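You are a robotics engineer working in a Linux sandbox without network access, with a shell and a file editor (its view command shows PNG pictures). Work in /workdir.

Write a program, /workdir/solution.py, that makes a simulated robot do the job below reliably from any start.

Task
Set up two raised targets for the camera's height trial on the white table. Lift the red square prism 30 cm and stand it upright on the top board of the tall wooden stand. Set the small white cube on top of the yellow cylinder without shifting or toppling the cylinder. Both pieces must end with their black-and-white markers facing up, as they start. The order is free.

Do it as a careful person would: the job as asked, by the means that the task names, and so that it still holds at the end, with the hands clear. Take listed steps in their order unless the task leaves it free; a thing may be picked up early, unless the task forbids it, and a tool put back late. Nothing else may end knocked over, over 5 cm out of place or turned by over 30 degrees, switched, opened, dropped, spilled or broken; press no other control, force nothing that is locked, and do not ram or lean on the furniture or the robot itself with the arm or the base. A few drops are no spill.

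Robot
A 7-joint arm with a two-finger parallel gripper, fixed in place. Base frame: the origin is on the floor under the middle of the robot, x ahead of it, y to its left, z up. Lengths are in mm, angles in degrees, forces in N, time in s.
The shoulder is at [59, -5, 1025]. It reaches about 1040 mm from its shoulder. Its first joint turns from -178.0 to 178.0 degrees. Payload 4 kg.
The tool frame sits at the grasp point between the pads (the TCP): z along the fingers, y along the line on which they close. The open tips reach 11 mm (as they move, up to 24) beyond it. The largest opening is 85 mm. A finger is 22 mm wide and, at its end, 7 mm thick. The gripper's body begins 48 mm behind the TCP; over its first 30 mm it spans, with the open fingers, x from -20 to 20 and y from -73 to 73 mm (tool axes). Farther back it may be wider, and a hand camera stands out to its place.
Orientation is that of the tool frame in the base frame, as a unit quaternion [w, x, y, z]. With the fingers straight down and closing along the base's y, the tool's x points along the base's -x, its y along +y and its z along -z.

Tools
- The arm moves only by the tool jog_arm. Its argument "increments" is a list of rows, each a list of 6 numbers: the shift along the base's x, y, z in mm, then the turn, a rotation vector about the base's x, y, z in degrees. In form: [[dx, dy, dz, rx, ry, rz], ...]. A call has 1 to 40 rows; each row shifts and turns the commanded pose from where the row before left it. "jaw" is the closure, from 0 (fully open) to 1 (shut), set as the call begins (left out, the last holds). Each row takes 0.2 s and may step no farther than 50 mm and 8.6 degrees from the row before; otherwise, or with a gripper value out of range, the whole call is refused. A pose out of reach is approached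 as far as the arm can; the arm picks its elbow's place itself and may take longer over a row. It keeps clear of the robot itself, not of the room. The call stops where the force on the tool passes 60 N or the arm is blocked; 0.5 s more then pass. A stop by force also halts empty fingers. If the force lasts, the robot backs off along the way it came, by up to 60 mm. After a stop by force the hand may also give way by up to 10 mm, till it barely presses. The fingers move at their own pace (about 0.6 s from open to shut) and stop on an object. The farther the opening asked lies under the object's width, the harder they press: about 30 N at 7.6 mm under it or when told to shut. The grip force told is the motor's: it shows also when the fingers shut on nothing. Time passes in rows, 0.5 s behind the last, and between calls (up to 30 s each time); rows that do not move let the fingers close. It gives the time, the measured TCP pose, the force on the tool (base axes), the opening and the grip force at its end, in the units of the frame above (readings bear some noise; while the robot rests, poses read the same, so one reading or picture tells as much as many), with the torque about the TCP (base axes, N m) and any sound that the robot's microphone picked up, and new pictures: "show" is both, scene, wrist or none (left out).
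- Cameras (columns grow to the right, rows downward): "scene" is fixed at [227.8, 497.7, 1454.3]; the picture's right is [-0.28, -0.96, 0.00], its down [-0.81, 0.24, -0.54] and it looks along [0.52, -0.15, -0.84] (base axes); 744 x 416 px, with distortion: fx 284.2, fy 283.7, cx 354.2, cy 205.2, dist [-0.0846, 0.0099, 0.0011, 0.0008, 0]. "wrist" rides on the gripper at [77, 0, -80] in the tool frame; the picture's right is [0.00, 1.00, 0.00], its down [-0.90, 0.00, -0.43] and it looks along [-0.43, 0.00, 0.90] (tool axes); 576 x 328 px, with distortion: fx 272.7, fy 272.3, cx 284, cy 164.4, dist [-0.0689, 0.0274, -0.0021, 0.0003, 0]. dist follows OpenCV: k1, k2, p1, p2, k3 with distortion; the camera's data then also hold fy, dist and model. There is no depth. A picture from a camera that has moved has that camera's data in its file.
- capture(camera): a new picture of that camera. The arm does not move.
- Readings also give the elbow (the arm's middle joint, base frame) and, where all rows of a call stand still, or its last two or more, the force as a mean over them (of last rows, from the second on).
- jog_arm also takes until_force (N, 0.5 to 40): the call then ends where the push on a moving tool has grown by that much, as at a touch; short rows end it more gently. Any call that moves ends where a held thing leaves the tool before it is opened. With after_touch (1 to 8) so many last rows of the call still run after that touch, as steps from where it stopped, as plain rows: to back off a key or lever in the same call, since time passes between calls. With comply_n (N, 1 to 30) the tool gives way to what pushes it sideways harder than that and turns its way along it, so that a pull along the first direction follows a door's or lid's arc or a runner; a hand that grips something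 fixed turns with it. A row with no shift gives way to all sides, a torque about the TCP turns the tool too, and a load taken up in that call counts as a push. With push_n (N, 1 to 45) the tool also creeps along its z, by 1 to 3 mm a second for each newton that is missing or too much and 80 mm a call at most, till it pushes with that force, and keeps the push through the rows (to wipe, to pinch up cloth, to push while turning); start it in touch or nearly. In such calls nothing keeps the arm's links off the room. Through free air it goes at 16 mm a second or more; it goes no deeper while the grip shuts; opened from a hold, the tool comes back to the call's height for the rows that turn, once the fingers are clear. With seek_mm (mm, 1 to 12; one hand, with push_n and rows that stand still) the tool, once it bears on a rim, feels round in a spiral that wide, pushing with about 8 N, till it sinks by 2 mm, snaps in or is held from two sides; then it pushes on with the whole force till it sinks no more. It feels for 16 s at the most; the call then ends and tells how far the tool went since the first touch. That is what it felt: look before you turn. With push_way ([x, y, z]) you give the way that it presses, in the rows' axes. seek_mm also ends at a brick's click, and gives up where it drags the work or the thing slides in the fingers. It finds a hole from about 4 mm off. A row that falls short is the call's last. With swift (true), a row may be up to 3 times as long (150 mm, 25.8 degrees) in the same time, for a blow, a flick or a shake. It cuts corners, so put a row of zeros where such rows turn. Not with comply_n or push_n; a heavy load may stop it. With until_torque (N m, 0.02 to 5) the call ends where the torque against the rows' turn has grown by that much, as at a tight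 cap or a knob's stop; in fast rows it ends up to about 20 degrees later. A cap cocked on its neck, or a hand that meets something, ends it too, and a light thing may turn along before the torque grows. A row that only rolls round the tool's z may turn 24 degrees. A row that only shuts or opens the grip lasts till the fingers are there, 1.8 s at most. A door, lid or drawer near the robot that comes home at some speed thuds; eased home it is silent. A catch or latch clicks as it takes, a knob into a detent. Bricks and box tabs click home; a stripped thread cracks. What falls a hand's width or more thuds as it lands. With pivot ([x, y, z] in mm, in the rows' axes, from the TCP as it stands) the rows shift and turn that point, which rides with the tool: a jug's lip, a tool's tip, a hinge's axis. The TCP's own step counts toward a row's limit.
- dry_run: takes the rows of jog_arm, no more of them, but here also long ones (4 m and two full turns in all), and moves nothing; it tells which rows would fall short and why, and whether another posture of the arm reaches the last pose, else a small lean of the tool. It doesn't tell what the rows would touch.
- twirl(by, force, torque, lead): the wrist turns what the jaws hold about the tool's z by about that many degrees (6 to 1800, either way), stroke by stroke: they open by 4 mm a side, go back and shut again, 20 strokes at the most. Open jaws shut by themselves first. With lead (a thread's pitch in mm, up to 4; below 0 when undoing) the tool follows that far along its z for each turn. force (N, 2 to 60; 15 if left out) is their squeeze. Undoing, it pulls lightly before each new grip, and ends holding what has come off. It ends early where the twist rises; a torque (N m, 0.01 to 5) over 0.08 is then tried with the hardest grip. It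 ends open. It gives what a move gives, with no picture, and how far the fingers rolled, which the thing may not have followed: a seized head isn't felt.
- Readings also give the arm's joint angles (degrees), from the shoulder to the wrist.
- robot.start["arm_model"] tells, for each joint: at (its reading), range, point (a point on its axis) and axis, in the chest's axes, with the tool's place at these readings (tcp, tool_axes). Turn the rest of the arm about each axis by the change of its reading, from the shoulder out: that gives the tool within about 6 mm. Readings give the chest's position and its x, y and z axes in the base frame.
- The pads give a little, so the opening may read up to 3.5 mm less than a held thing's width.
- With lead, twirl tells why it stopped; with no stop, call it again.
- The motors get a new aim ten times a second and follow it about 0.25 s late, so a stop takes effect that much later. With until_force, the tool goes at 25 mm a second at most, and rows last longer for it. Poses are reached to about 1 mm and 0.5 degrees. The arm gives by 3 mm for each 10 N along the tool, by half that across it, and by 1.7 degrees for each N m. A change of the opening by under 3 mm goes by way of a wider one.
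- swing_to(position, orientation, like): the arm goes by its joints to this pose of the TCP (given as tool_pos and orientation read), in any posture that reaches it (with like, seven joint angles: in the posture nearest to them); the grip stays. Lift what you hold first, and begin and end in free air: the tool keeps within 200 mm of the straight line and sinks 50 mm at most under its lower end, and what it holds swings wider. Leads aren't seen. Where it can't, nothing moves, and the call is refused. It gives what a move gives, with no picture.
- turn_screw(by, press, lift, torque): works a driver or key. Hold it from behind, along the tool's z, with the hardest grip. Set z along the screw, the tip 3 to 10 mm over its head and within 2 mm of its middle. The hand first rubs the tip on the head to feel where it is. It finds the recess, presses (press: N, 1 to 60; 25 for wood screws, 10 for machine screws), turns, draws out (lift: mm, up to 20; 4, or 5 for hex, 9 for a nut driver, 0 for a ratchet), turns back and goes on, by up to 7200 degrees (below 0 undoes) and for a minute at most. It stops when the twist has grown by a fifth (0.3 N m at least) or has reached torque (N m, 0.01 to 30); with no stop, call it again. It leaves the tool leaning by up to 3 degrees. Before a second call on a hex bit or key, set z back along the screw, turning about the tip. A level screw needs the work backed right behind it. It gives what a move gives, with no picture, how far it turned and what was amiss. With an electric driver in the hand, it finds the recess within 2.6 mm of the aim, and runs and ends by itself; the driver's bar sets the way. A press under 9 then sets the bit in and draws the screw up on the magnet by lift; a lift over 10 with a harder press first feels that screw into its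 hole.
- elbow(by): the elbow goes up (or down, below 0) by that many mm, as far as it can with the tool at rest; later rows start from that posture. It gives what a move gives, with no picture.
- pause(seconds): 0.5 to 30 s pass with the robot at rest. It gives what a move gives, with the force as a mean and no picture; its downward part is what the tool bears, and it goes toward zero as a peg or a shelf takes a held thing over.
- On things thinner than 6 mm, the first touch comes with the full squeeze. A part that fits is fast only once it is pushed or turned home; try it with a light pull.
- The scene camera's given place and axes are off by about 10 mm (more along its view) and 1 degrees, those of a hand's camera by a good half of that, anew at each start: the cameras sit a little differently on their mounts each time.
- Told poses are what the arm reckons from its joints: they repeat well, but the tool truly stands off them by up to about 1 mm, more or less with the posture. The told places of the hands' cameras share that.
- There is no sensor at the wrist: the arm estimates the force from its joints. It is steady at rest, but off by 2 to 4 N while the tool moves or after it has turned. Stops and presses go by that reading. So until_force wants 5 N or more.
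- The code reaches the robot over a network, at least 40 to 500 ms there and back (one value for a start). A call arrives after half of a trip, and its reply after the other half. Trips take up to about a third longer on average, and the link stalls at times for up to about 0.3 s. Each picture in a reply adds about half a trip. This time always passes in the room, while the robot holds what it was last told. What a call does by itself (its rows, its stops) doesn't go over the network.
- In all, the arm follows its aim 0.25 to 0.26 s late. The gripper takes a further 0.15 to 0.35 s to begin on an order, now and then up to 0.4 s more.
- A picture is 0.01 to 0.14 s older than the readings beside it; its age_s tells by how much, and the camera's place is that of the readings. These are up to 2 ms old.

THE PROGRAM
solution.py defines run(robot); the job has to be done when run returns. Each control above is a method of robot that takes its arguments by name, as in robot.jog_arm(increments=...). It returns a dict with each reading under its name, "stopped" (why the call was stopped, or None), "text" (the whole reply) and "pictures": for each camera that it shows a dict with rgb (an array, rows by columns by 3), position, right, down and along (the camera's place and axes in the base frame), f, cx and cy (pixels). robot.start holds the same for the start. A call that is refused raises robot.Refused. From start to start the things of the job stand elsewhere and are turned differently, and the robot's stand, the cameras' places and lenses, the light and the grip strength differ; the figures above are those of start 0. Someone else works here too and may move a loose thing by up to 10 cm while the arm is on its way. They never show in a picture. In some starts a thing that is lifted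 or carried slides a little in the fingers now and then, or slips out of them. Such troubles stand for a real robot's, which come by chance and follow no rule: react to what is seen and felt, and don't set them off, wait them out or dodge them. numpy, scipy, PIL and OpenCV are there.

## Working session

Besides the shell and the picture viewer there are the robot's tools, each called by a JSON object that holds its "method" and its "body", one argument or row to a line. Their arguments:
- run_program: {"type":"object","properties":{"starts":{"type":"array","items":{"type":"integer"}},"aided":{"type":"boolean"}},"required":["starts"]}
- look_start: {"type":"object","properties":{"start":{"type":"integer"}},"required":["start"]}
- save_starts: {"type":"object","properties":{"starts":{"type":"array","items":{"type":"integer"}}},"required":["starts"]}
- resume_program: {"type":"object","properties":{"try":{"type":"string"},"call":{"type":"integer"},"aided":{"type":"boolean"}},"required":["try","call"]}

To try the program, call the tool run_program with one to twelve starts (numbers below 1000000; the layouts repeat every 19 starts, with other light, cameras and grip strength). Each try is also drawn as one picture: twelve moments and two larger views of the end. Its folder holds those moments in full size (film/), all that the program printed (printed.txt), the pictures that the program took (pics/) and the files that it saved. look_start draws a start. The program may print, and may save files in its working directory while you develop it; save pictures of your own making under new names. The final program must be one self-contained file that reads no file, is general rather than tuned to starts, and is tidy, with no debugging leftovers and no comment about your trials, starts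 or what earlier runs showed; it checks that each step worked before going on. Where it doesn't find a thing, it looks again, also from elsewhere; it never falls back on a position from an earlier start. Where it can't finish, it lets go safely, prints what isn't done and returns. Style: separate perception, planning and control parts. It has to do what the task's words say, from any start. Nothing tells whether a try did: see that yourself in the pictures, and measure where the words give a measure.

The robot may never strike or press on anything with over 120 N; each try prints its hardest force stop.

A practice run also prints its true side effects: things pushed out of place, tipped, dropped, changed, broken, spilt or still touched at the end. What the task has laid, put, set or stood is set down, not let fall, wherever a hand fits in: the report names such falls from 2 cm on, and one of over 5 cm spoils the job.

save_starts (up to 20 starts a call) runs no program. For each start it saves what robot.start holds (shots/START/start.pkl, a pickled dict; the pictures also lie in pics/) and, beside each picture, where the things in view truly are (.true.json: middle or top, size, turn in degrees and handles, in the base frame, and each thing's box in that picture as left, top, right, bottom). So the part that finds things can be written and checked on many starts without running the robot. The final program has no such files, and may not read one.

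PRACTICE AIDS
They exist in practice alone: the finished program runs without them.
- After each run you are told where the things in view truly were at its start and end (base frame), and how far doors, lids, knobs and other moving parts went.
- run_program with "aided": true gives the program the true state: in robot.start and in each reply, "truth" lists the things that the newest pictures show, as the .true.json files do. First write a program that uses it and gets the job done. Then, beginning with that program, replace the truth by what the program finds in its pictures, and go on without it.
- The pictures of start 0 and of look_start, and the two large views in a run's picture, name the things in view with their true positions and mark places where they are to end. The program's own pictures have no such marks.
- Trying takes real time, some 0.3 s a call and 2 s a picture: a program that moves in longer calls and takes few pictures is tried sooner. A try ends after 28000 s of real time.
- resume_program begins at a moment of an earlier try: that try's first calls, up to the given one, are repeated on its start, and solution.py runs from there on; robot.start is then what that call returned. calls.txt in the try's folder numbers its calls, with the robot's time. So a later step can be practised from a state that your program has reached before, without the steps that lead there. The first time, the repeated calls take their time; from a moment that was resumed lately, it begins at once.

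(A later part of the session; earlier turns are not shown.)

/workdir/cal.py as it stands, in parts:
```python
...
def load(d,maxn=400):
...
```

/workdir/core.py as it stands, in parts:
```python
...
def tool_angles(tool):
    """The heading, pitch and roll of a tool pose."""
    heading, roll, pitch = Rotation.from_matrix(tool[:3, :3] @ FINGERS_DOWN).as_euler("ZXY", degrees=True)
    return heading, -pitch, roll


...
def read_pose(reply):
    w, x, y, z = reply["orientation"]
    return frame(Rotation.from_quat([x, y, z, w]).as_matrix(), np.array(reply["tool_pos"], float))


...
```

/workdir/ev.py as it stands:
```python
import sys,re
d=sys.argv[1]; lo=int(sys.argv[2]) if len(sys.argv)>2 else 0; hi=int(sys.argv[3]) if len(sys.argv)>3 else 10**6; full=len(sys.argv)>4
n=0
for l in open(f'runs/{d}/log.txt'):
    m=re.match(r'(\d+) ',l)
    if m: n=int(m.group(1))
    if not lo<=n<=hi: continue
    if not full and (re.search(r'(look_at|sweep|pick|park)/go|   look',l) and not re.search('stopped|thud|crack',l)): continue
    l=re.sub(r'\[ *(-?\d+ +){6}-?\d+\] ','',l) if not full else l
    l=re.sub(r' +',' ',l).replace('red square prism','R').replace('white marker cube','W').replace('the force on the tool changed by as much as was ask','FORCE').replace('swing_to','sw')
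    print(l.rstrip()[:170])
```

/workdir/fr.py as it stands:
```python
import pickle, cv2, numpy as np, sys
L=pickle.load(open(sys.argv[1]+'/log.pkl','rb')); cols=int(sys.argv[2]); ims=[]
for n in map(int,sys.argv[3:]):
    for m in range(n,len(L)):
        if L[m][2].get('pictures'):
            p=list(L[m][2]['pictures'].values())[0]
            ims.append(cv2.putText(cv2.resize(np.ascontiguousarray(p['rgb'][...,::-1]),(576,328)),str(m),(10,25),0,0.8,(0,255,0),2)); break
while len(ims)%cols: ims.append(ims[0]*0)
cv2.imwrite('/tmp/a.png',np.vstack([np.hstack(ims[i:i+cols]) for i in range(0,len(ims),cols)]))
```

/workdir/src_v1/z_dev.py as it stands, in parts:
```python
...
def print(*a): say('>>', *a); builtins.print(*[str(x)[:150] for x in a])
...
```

View /workdir/runs/010_start5/film.png

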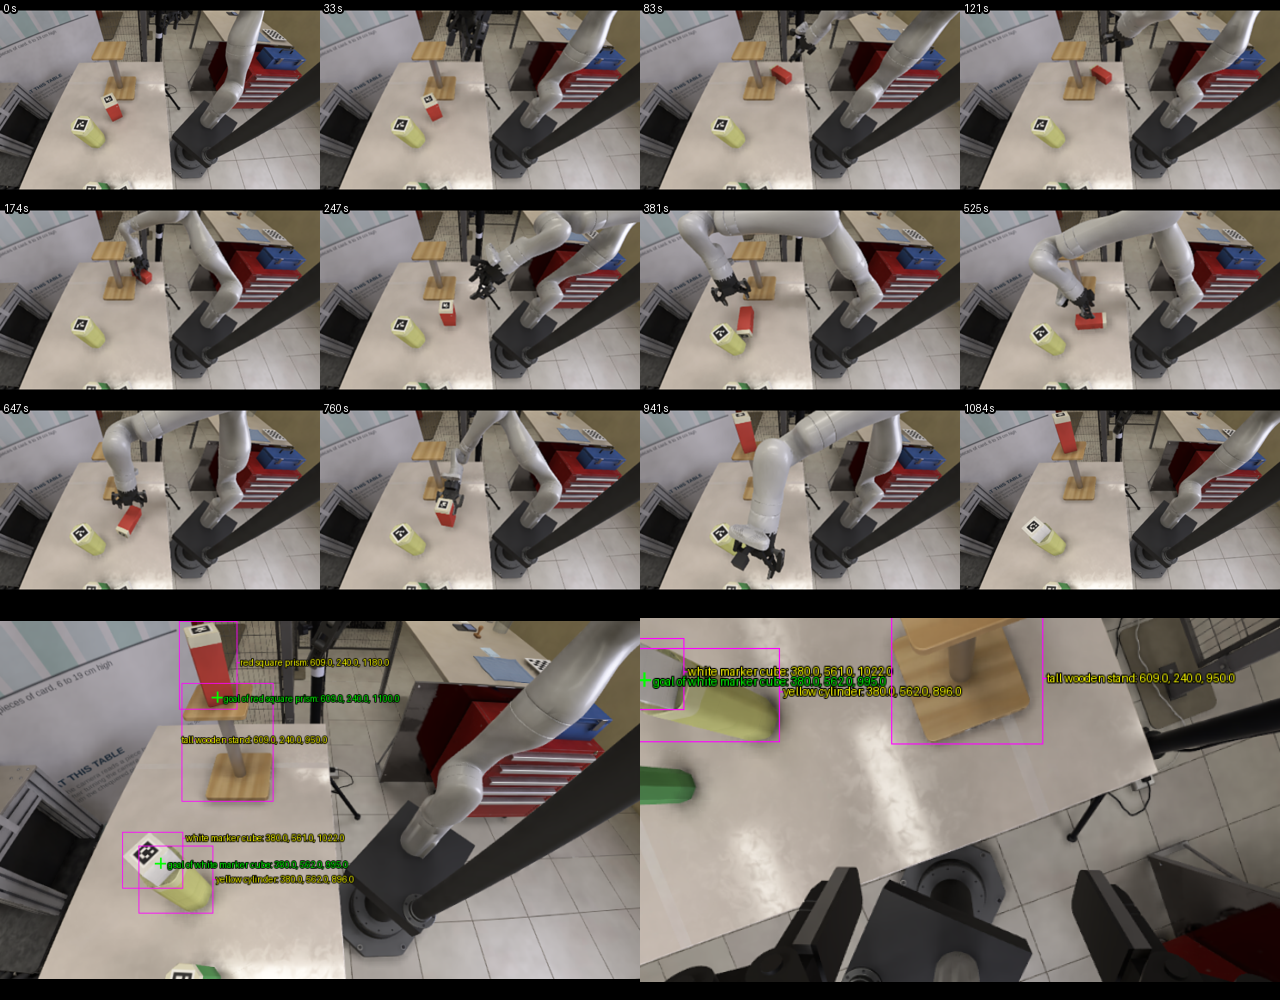

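```bash
cd /workdir && cat > drops.py <<'E'
import pickle,sys,numpy as np
from core import *
np.set_printoptions(suppress=True,precision=0,linewidth=200)
for d in sys.argv[1:]:
    L=pickle.load(open(d+'/log.pkl','rb')); T={}
    for n,(name,k,r) in enumerate(L):
        if 'left the tool' in (r.get('stopped') or ''):
            tool=read_pose(r); nm='red square prism' if prev>61.5 else 'white marker cube'
            aft=None
            for m in range(n+1,min(n+60,len(L))):
                for t in L[m][2].get('truth',[]):
                    if t['name']==nm: aft=t
                if aft: break
            if aft: print(d[5:],n,nm[0],'tool',tool[:3,3],'h',round(tool_angles(tool)[0]),'->',aft['centre'],aft['tilt'],'travel',round(np.linalg.norm(tool[:2,3]-aft['centre'][:2])),'F',pf)
        if r.get('grasp_force',0)>3: prev=r['finger_gap']; pf=r['grasp_force']
E
python3 drops.py runs/00[4-9]* runs/010*; python3 ev.py 010_start5 440 540 | cut -c1-150
```

```text
004_start0 26 w tool [ 537.  175. 1231.] h 60 -> [364.0, 694.0, 830.0] 0 travel 547 F 27.4
004_start0 41 w tool [ 590.  291. 1265.] h 50 -> [364.0, 694.0, 830.0] 0 travel 462 F 28.5
007_start2 116 r tool [267. 279. 846.] h 155 -> [267.0, 279.0, 832.0] 90 travel 0 F 11.4
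007_start2 277 r tool [240. 340. 872.] h 155 -> [240.0, 340.0, 832.0] 90 travel 0 F 11.1
007_start2 318 r tool [242. 342. 847.] h 154 -> [242.0, 341.0, 832.0] 90 travel 1 F 12.1
010_start2 38 r tool [532. 122. 974.] h 90 -> [381.0, 247.0, 880.0] 0 travel 196 F 10.7
010_start2 120 w tool [116. 482. 877.] h 130 -> [143.0, 489.0, 830.0] 0 travel 28 F 12.7
010_start5 36 r tool [541.  56. 979.] h 70 -> [590.0, 71.0, 832.0] 90 travel 51 F 12.0
010_start5 140 r tool [ 467.  370. 1271.] h -20 -> [449.0, 452.0, 832.0] 90 travel 84 F 12.0
010_start5 257 r tool [346. 340. 946.] h 50 -> [354.0, 351.0, 832.0] 90 travel 14 F 16.2
010_start9 45 r tool [ 469.   85. 1264.] h -60 -> [357.0, 147.0, 832.0] 90 travel 128 F 9.1
453 903.7 advance/pick [115.5 580.7 837.9] [-16. 10. 0.] 85.3 0.0 [0.2, 0.1, -0.3]
455 907.4 advance/pick [114.9 581.2 838.5] [-16. 10. 0.] 59.7 9.2 [0.7, -0.2, -0.3]
456 909.4 advance/pick [114.9 581.2 838.5] [-16. 10. 0.] 59.2 11.6 [0.7, -0.2, -0.2]
457 911.1 advance/pick [115.3 581.9 877.9] [-15. 10. -0.] 59.2 12.2 [0.3, -1.1, -1.2]
 TRUTH W [129. 578. 870.] 75.0 0
459 914.3 place/go [115. 581.3 990.5] [-15. 10. -0.] 53.6 0.0 [-0.4, -0.9, -2.6]
 TRUTH W [113. 581. 830.] 75.0 0
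>> Setback: the white cube left the fingers.
460 915.9 recover/let_go [115. 581.4 990. ] [-15. 10. -0.] 85.3 0.0 [-0.1, -1.0, -2.2]
487 973.9 advance/pick [109.6 566.3 838. ] [75. 20. -0.] 85.3 0.0 [0.4, -0.3, 1.2]
489 977.1 advance/pick [109.7 566. 838.4] [75. 20. -0.] 59.2 8.9 [0.2, -0.2, 1.0]
490 979.0 advance/pick [109.7 566. 838.4] [75. 20. -0.] 59.2 11.6 [0.2, -0.2, 0.8]
491 980.7 advance/pick [109.6 566.2 878. ] [75. 20. 0.] 59.2 12.3 [0.4, -0.6, -0.3]
 TRUTH W [113. 581. 869.] 75.0 1
493 983.4 place/go [109.7 566.9 928.9] [75. 20. 0.] 59.2 12.1 [0.1, 0.1, -1.3]
 TRUTH W [114. 582. 920.] 75.0 1
494 985.8 place/go [220.4 453.1 928.8] [77. 20. -0.] 59.2 12.0 [-1.7, 0.6, 1.0]
 TRUTH W [224. 468. 920.] 77.0 0
495 988.1 place/go [359.4 442.4 928.3] [80. 20. 0.] 59.2 12.0 [-1.2, -0.3, -1.1]
 TRUTH W [362. 458. 920.] 80.0 0
496 990.2 place/go [ 359.3 441.5 1060.7] [80. 20. 0.] 59.2 12.2 [-1.1, 0.0, -2.0]
 TRUTH W [ 362. 457. 1052.] 80.0 0
498 993.0 find_target/go [ 347.5 372.8 1130.4] [80. 20. 0.] 59.2 0.2 [0.2, -0.1, 0.1]
 TRUTH W [349. 382. 858.] 80.0 3
>> Setback: the white cube left the fingers.
499 994.7 recover/let_go [ 347.3 373. 1130.6] [80. 20. 0.] 85.3 0.0 [0.1, -0.3, 0.3] thud
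 TRUTH W [340. 297. 830.] 82.0 0
509 1017.7 advance/pick [325.7 297.9 838.5] [-8. 25. 0.] 85.3 0.0 [-1.1, 1.9, 0.3]
511 1021.0 advance/pick [325.3 297.9 838.7] [-8. 25. 0.] 59.7 8.7 [-1.3, 2.0, 0.5]
512 1023.0 advance/pick [325.3 297.9 838.8] [-8. 25. 0.] 59.7 11.9 [-1.1, 1.9, 0.3]
513 1024.7 advance/pick [325.8 298.2 878.2] [-8. 25. -0.] 59.7 12.1 [-0.2, 1.1, -1.6]
 TRUTH W [341. 296. 870.] 83.0 1
515 1027.4 place/go [325.8 298.1 930.2] [-8. 25. -0.] 59.7 12.0 [-0.5, 1.7, -0.6]
 TRUTH W [341. 297. 922.] 83.0 1
516 1029.0 sw place/go [274.6 363.9 929.5] [ 1. 26. -0.] 59.7 11.5 [-0.3, -0.1, -0.4]
 TRUTH W [290. 365. 921.] 92.0 1
517 1031.5 sw place/go [261.2 539.7 928.9] [10. 27. -0.] 59.7 11.8 [-0.2, 0.9, -0.6]
 TRUTH W [277. 543. 921.] 101.0 2
518 1033.6 place/go [ 262.6 538.9 1060.6] [10. 27. 0.] 59.7 11.9 [-0.2, 0.8, -1.3]
 TRUTH W [ 278. 542. 1053.] 100.0 2
520 1035.8 place/set_down [ 262.5 539.3 1061.1] [10. 27. 0.] 59.7 11.7 [0.0, 0.6, -0.3]
521 1037.9 place/set_down [ 365.7 559. 1059.1] [10. 27. 0.] 59.7 12.2 [-1.2, -0.4, 0.0]
 TRUTH W [ 381. 562. 1051.] 100.0 1
523 1040.3 place/set_down [ 365. 559.1 1046.9] [10. 26. -0.] 59.7 12.0 [0.3, 0.9, 0.5]
 TRUTH W [ 380. 562. 1038.] 101.0 1
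524 1044.8 place/set_down [ 364.7 558. 1029.9] [10. 26. -0.] 59.2 11.8 [0.7, 0.4, -0.2] stopped in row 18: FORCE
 TRUTH W [ 380. 561. 1022.] 101.0 0
526 1047.3 place/set_down [ 364.7 558.2 1030.2] [10. 26. -0.] 85.3 0.1 [0.3, 0.7, -0.6]
527 1049.4 set_down/back_off [ 330.6 552.5 1105.1] [10. 26. 0.] 85.3 0.1 [0.8, -0.6, -1.7]
```

```bash
cd /workdir && grep -h -n -B12 "is not where it was" runs/010_start2/log.txt runs/010_start7/log.txt | grep -E "look|TRUTH y|Setback" | cut -c1-170; grep -n -B8 -A3 "no longer" runs/010_start7/log.txt | cut -c1-170; grep -h "TRUTH y" runs/010*/log.txt
```

```text
129-108    look {'w': ([93.6, 624.3, 830.1], 0, 95)} tab 800.1 [539. 309.]
132-110    look {'w': ([93.6, 624.3, 830.1], 0, 95)} tab 800.1 [539. 309.]
135-112    look {'w': ([93.6, 624.3, 830.1], 0, 95)} tab 800.1 [539. 309.]
138-114    look {'w': ([93.6, 624.3, 830.1], 0, 95)} tab 800.1 [539. 309.]
139:>> Setback: the place for the white cube is not where it was.
104-90    look {'w': ([216.7, 309.5, 832.5], 0, 108)} tab 802.5 [604.4 280.7]
107-92    look {'w': ([216.7, 309.5, 832.5], 0, 108)} tab 802.5 [604.4 280.7]
110-94    look {'g': ([193.8, 690.0, 872.5], 0, 31), 'w': ([216.7, 309.5, 832.5], 0, 108)} tab 802.5 [604.4 280.7]
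111:>> Setback: the place for the white cube is not where it was.
68-60 94.6 swing_to pick/go [ 158.3  305.2 1032. ] [85. 33. -0.] [ 58 -17   0 132 -24  37  43] 85.2 0.1 [-0.4, 0.4, -1.2]  
69-61 97.0 swing_to pick/go [ 167.1  314.9 1017.3] [98. 34. -0.] [ 48 -10   0 132 -40  42  76] 85.2 0.2 [0.4, -0.2, -3.4]  
70-62 98.9 swing_to pick/go [ 175.9  324.3 1001.4] [110.  35.  -0.] [ 48  -2   6 130 -45  48  98] 85.2 0.0 [-1.4, -0.2, -1.7]  
71-63 100.6 swing_to pick/go [186.1 335.9 983.3] [125.  36.  -0.] [ 39   8   0 123 -45  55 115] 85.2 0.1 [1.8, 0.7, -3.0]  
72-64 102.2 swing_to pick/go [204.4 357.  949.1] [152.  38.   0.] [ 40  25   0 107 -38  68 132] 85.2 0.1 [0.7, 1.1, -3.0]  
73-65 103.9 swing_to pick/go [223.4 377.7 914.1] [179.  40.  -0.] [ 44  40  -3  88 -27  82 143] 85.2 0.1 [-1.3, 0.0, -3.1]  
74-      TRUTH white marker cube [217. 310. 830.] 171.0 0
75-66    look {} tab 802.6 [604.4 280.7]
76:>> Setback: the white cube is no longer where it was.
77-67 105.8 swing_to look_at/go [206.5 359.3 945.9] [154.  38.  -0.] [ 40  26  -1 106 -37  69 133] 85.2 0.0 [1.0, 0.2, -6.4]  
78-68 107.3 swing_to look_at/go [187.7 337.6 979.9] [127.  36.   0.] [ 40  10   2 122 -45  57 117] 85.2 0.0 [1.1, 0.3, -3.1]  
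79-69 108.8 swing_to look_at/go [178.3 328.8 994.8] [115.  35.   0.] [ 42   1   1 128 -46  51 104] 85.2 0.0 [0.4, 1.7, -3.8]  
      TRUTH yellow cylinder [426. 649. 896.] 127.0 2
      TRUTH yellow cylinder [425. 646. 896.] 127.0 0
      TRUTH yellow cylinder [425. 648. 896.] 127.0 1
      TRUTH yellow cylinder [425. 646. 896.] 127.0 0
      TRUTH yellow cylinder [380. 562. 896.] 65.0 0
```

```bash
cd /workdir && python3 fr.py runs/010_start2 4 108 110 112 114 && cp /tmp/a.png /tmp/a1.png && python3 fr.py runs/010_start7 4 88 90 92 94 && cp /tmp/a.png /tmp/a2.png && python3 fr.py runs/010_start5 4 497 519 522 525 && python3 -c "
import cv2,numpy as np
a=np.vstack([cv2.imread(f'/tmp/{n}.png') for n in ('a1','a2','a')]); cv2.imwrite('/tmp/a.png',cv2.resize(a,None,fx=0.75,fy=0.75,interpolation=cv2.INTER_AREA))"; python3 ev.py 010_start2 100 114; python3 ev.py 010_start7 80 95; grep -n "TRUTH y" runs/010*/log.txt
```

```text
101 188.5 advance/pick [ 94.6 611.3 837.6] [92. 25. -0.] 59.1 12.9 [-2.6, 2.0, 2.5]
102 190.1 advance/pick [ 94.9 610. 876.5] [92. 25. -0.] 59.1 12.6 [-2.2, 0.3, 3.4]
 TRUTH W [ 95. 624. 869.] 2.0 0
104 192.4 place/go [ 94.1 610.1 927.8] [92. 25. -0.] 59.1 12.9 [-2.2, -0.8, 1.2]
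 TRUTH W [ 94. 624. 920.] 2.0 0
105 194.6 place/go [207.3 496.4 926.7] [91. 25. 0.] 59.1 12.1 [-1.2, 0.2, 1.5]
 TRUTH W [207. 510. 919.] 1.0 0
106 196.5 place/go [330.8 497.4 926.7] [90. 24. 0.] 59.1 12.3 [-2.0, -0.3, 3.3]
 TRUTH W [331. 511. 918.] 0.0 0
107 198.5 place/go [ 330.4 496.6 1059.6] [90. 25. -0.] 59.1 12.9 [-0.6, 1.9, 0.7]
 TRUTH W [ 331. 510. 1052.] 0.0 0
109 201.0 find_target/go [ 331.3 426.9 1129.4] [90. 25. -0.] 59.1 12.1 [-2.2, 0.0, 2.3]
 TRUTH W [ 331. 441. 1121.] 0.0 0
111 203.4 find_target/go [ 233.9 441.3 1129.2] [90. 24. -0.] 59.1 12.8 [-1.4, 0.3, 0.8]
 TRUTH W [ 234. 455. 1121.] 0.0 1
113 206.8 find_target/go [ 426.4 441.8 1129.2] [90. 24. -0.] 59.1 12.7 [-3.4, -0.3, 2.6]
 TRUTH W [ 427. 455. 1121.] 0.0 1
>> Setback: the place for the white cube is not where it was.
81 135.2 advance/pick [202.5 311.9 839.9] [-9. 25. -0.] 85.2 0.0 [-0.3, -0.4, -1.4]
83 137.5 advance/pick [202.5 312. 840.4] [-9. 25. 0.] 59.3 9.5 [-0.7, -0.9, -1.1]
84 139.1 advance/pick [202.5 312. 840.4] [-9. 25. 0.] 59.3 11.9 [-0.4, -0.8, -1.3]
85 140.4 advance/pick [202.5 312.2 878.8] [-9. 25. -0.] 59.3 11.1 [0.0, -1.6, -1.7]
 TRUTH W [217. 311. 869.] 171.0 1
87 144.4 sw place/go [228.5 371.7 924.2] [-9. 25. -0.] 59.3 11.6 [-1.4, -3.5, -1.6]
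 TRUTH W [243. 370. 914.] 171.0 1
88 145.9 sw place/go [252.3 432.5 970.9] [-10. 25. -0.] 59.3 12.0 [0.3, -1.4, -3.6]
 TRUTH W [267. 431. 961.] 170.0 1
89 148.6 sw place/go [ 300.5 552.8 1062.6] [-10. 25. -0.] 59.3 11.7 [-0.8, -2.5, -1.5]
 TRUTH W [ 315. 551. 1053.] 170.0 0
91 150.6 find_target/go [ 231.2 565.6 1132.3] [-10. 25. -0.] 59.3 11.9 [-1.4, -2.4, -1.2]
 TRUTH W [ 245. 563. 1122.] 170.0 0
93 152.5 find_target/go [ 230.5 468.1 1132.9] [-10. 25. -0.] 59.3 11.4 [-0.6, -0.4, -1.8]
 TRUTH W [ 245. 466. 1123.] 170.0 0
>> Setback: the place for the white cube is not where it was.
95 154.4 recover/put_aside [ 230.2 468. 1163.6] [-10. 25. -0.] 59.3 12.2 [-1.3, -1.4, -3.0]
 TRUTH W [ 245. 466. 1154.] 170.0 0
runs/010_start3/log.txt:339:      TRUTH yellow cylinder [426. 649. 896.] 127.0 2
runs/010_start3/log.txt:342:      TRUTH yellow cylinder [425. 646. 896.] 127.0 0
runs/010_start3/log.txt:348:      TRUTH yellow cylinder [425. 648. 896.] 127.0 1
runs/010_start3/log.txt:351:      TRUTH yellow cylinder [425. 646. 896.] 127.0 0
runs/010_start5/log.txt:165:      TRUTH yellow cylinder [380. 562. 896.] 65.0 0
```

View /tmp/a.png

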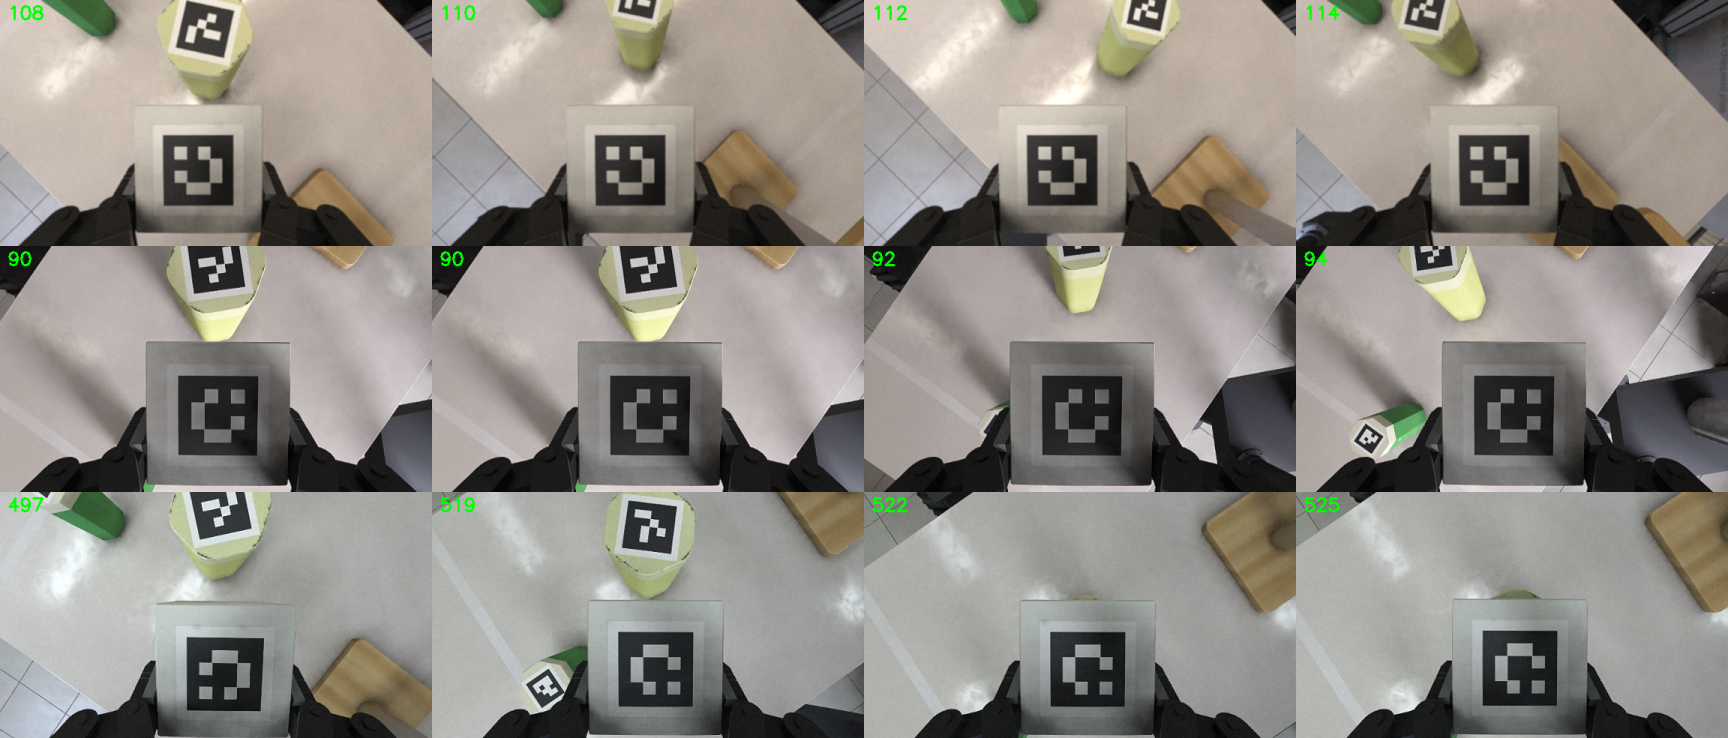

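```bash
cd /workdir && sed -n 318,372p runs/010_start3/log.txt | sed -E 's/\[ *(-?[0-9]+ +){6}-?[0-9]+\]//; s/ +/ /g' | cut -c1-170
```

```text
294 627.6 advance/pick [135. 545.9 821.2] [134. 35. -0.] 62.1 15.5 [-0.3, -4.2, 12.5] 
295 629.2 advance/pick [134.3 544.4 848.7] [134. 35. 0.] 62.1 15.4 [-1.2, -0.9, -1.5] 
 TRUTH white marker cube [119. 559. 858.] -40.0 1
296 look {'w': ([125.1, 553.7, 807.7], 0, 104)} tab 777.7 [615.9 357.4]
297 631.3 place/go [133.7 544.1 864.5] [134. 35. 0.] 62.1 15.1 [-1.0, -0.3, -0.9] 
 TRUTH white marker cube [119. 559. 873.] -40.0 1
298 633.5 swing_to place/go [266.8 557.8 863.6] [107. 31. -0.] 62.1 15.3 [-1.8, 0.2, -0.3] 
 TRUTH white marker cube [260. 578. 871.] -67.0 4
299 636.4 swing_to place/go [408.5 536.5 863.5] [80. 27. 0.] 62.1 14.9 [-3.3, 2.1, 0.5] 
 TRUTH white marker cube [412. 558. 870.] -93.0 8
300 638.9 place/go [ 408.5 536.4 1047.9] [80. 27. 0.] 62.1 15.6 [-2.8, 0.5, -1.2] 
 TRUTH white marker cube [ 411. 558. 1054.] -93.0 8
301 look {'w': ([125.1, 553.7, 807.7], 0, 104), 'y': ([426.7, 644.9, 874.2], 0, 67)} tab 778.2 [615.9 357.4]
302 640.9 place/set_down [ 408.9 536.3 1047.7] [80. 27. 0.] 62.1 15.3 [-3.0, 0.1, -0.6] 
303 642.7 place/set_down [ 422.1 624.7 1046.1] [80. 28. -0.] 62.1 15.4 [-2.6, 0.6, -0.1] 
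 TRUTH white marker cube [ 425. 646. 1052.] -93.0 7
304 look {'w': ([125.1, 553.7, 807.7], 0, 103)} tab 778.2 [615.9 357.4]
305 645.1 place/set_down [ 422.1 624.4 1031.2] [80. 28. 0.] 61.6 14.8 [0.6, 0.0, -0.3] 
 TRUTH white marker cube [ 425. 646. 1038.] -93.0 7
306 650.0 place/set_down [ 423.5 623.8 1012.7] [80. 28. -0.] 62.1 14.6 [-0.6, -1.0, 5.2] 
 TRUTH white marker cube [ 427. 648. 1021.] -95.0 2
 TRUTH yellow cylinder [426. 649. 896.] 127.0 2
307 651.6 place/set_down [ 422.8 624.3 1038.1] [80. 27. 0.] 62.1 14.9 [-1.0, 0.4, 0.3] 
 TRUTH white marker cube [ 426. 649. 1047.] -94.0 3
 TRUTH yellow cylinder [425. 646. 896.] 127.0 0
308 look {'w': ([125.1, 553.7, 807.7], 0, 107)} tab 778.2 [615.9 357.4]
309 653.8 place/set_down [ 420.9 623.1 1028.6] [80. 24. -0.] 62.1 14.3 [0.6, 0.1, -0.4] 
 TRUTH white marker cube [ 425. 648. 1035.] -94.0 6
310 658.9 place/set_down [ 421.8 622.9 1013. ] [80. 24. -0.] 61.6 14.3 [-0.5, 0.2, 0.9] stopped in row 20: the force on the tool changed by as much as was ask 
 TRUTH white marker cube [ 426. 650. 1022.] -96.0 2
 TRUTH yellow cylinder [425. 648. 896.] 127.0 1
311 look {'w': ([125.1, 553.7, 807.7], 0, 109)} tab 778.2 [615.9 357.4]
312 661.4 place/set_down [ 421.3 622.9 1011.9] [80. 24. -0.] 84.8 0.1 [-0.3, -0.5, -1.2] 
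 TRUTH yellow cylinder [425. 646. 896.] 127.0 0
313 663.5 set_down/back_off [ 415. 588.6 1086.5] [80. 24. -0.] 84.8 0.2 [-1.6, -0.2, -0.5] 
314 look {'w': ([426.0, 644.0, 999.8], 0, 58), 'g': ([197.2, 762.0, 847.8], 0, 34)} tab 777.8 [615.9 357.4]
315 666.6 swing_to look_at/go [ 419. 481.6 1084.1] [69. 26. -0.] 84.8 0.0 [-1.1, -0.9, 0.7] 
316 668.5 swing_to look_at/go [ 407. 380.1 1080.4] [58. 28. 0.] 84.8 0.0 [-1.5, 0.0, -1.8] 
317 670.3 swing_to look_at/go [ 378.8 286.3 1077.3] [47. 30. -0.] 84.8 0.0 [-1.6, 0.6, -1.1] 
318 672.0 swing_to look_at/go [ 335.4 202.4 1074.8] [36. 32. -0.] 84.8 0.0 [-1.7, -0.1, 0.6] 
319 look {'r': ([407.3, 250.9, 856.0], 0, 38)} tab 776.0 [615.9 357.4]
320 677.0 swing_to pick/go [ 339.4 212.2 1064.4] [26. 33. -0.] 84.8 0.1 [-1.8, 1.5, -0.7] 
321 679.5 swing_to pick/go [ 344.8 221.9 1055.2] [17. 34. 0.] 84.8 0.0 [-3.1, 0.5, -2.6] 
322 681.6 swing_to pick/go [ 348.8 231.6 1045.5] [ 7. 35. -0.] 84.8 0.0 [-1.9, 1.4, -1.0] 
323 683.6 swing_to pick/go [ 354.3 243.9 1032.7] [-5. 36. -0.] 84.8 0.0 [-2.3, 0.5, -0.1] 
324 685.7 swing_to pick/go [ 365. 265.7 1010.5] [-27. 38. -0.] 84.8 0.2 [-2.8, -0.7, -1.8] 
325 687.4 swing_to pick/go [375.2 287.9 988.2] [-49. 40. -0.] 84.8 0.0 [-1.6, -2.3, -2.5] 
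326 look {'r': ([407.4, 250.5, 855.7], 0, 58)} tab 775.7 [615.9 357.4]
327 692.6 advance/pick [398.1 261.3 913.7] [-49. 40. 0.] 85.6 1.7 [0.1, 3.1, 5.6] 
328 look {'r': ([407.5, 250.7, 853.7], 0, 121)} tab 773.7 [615.9 357.4]
329 696.1 advance/pick [398.7 260.6 912.2] [-49. 40. 0.] 62.7 9.8 [0.9, 2.3, 2.5] 
 TRUTH red square prism [413. 246. 881.] -48.0 2
330 698.0 advance/pick [397.8 261.3 952.7] [-49. 40. 0.] 62.7 9.6 [0.6, 1.3, -0.2] 
 TRUTH red square prism [411. 246. 922.] -48.0 2
331 look {'r': ([407.5, 250.7, 853.7], 0, 119)} tab 773.7 [615.9 357.4]
```

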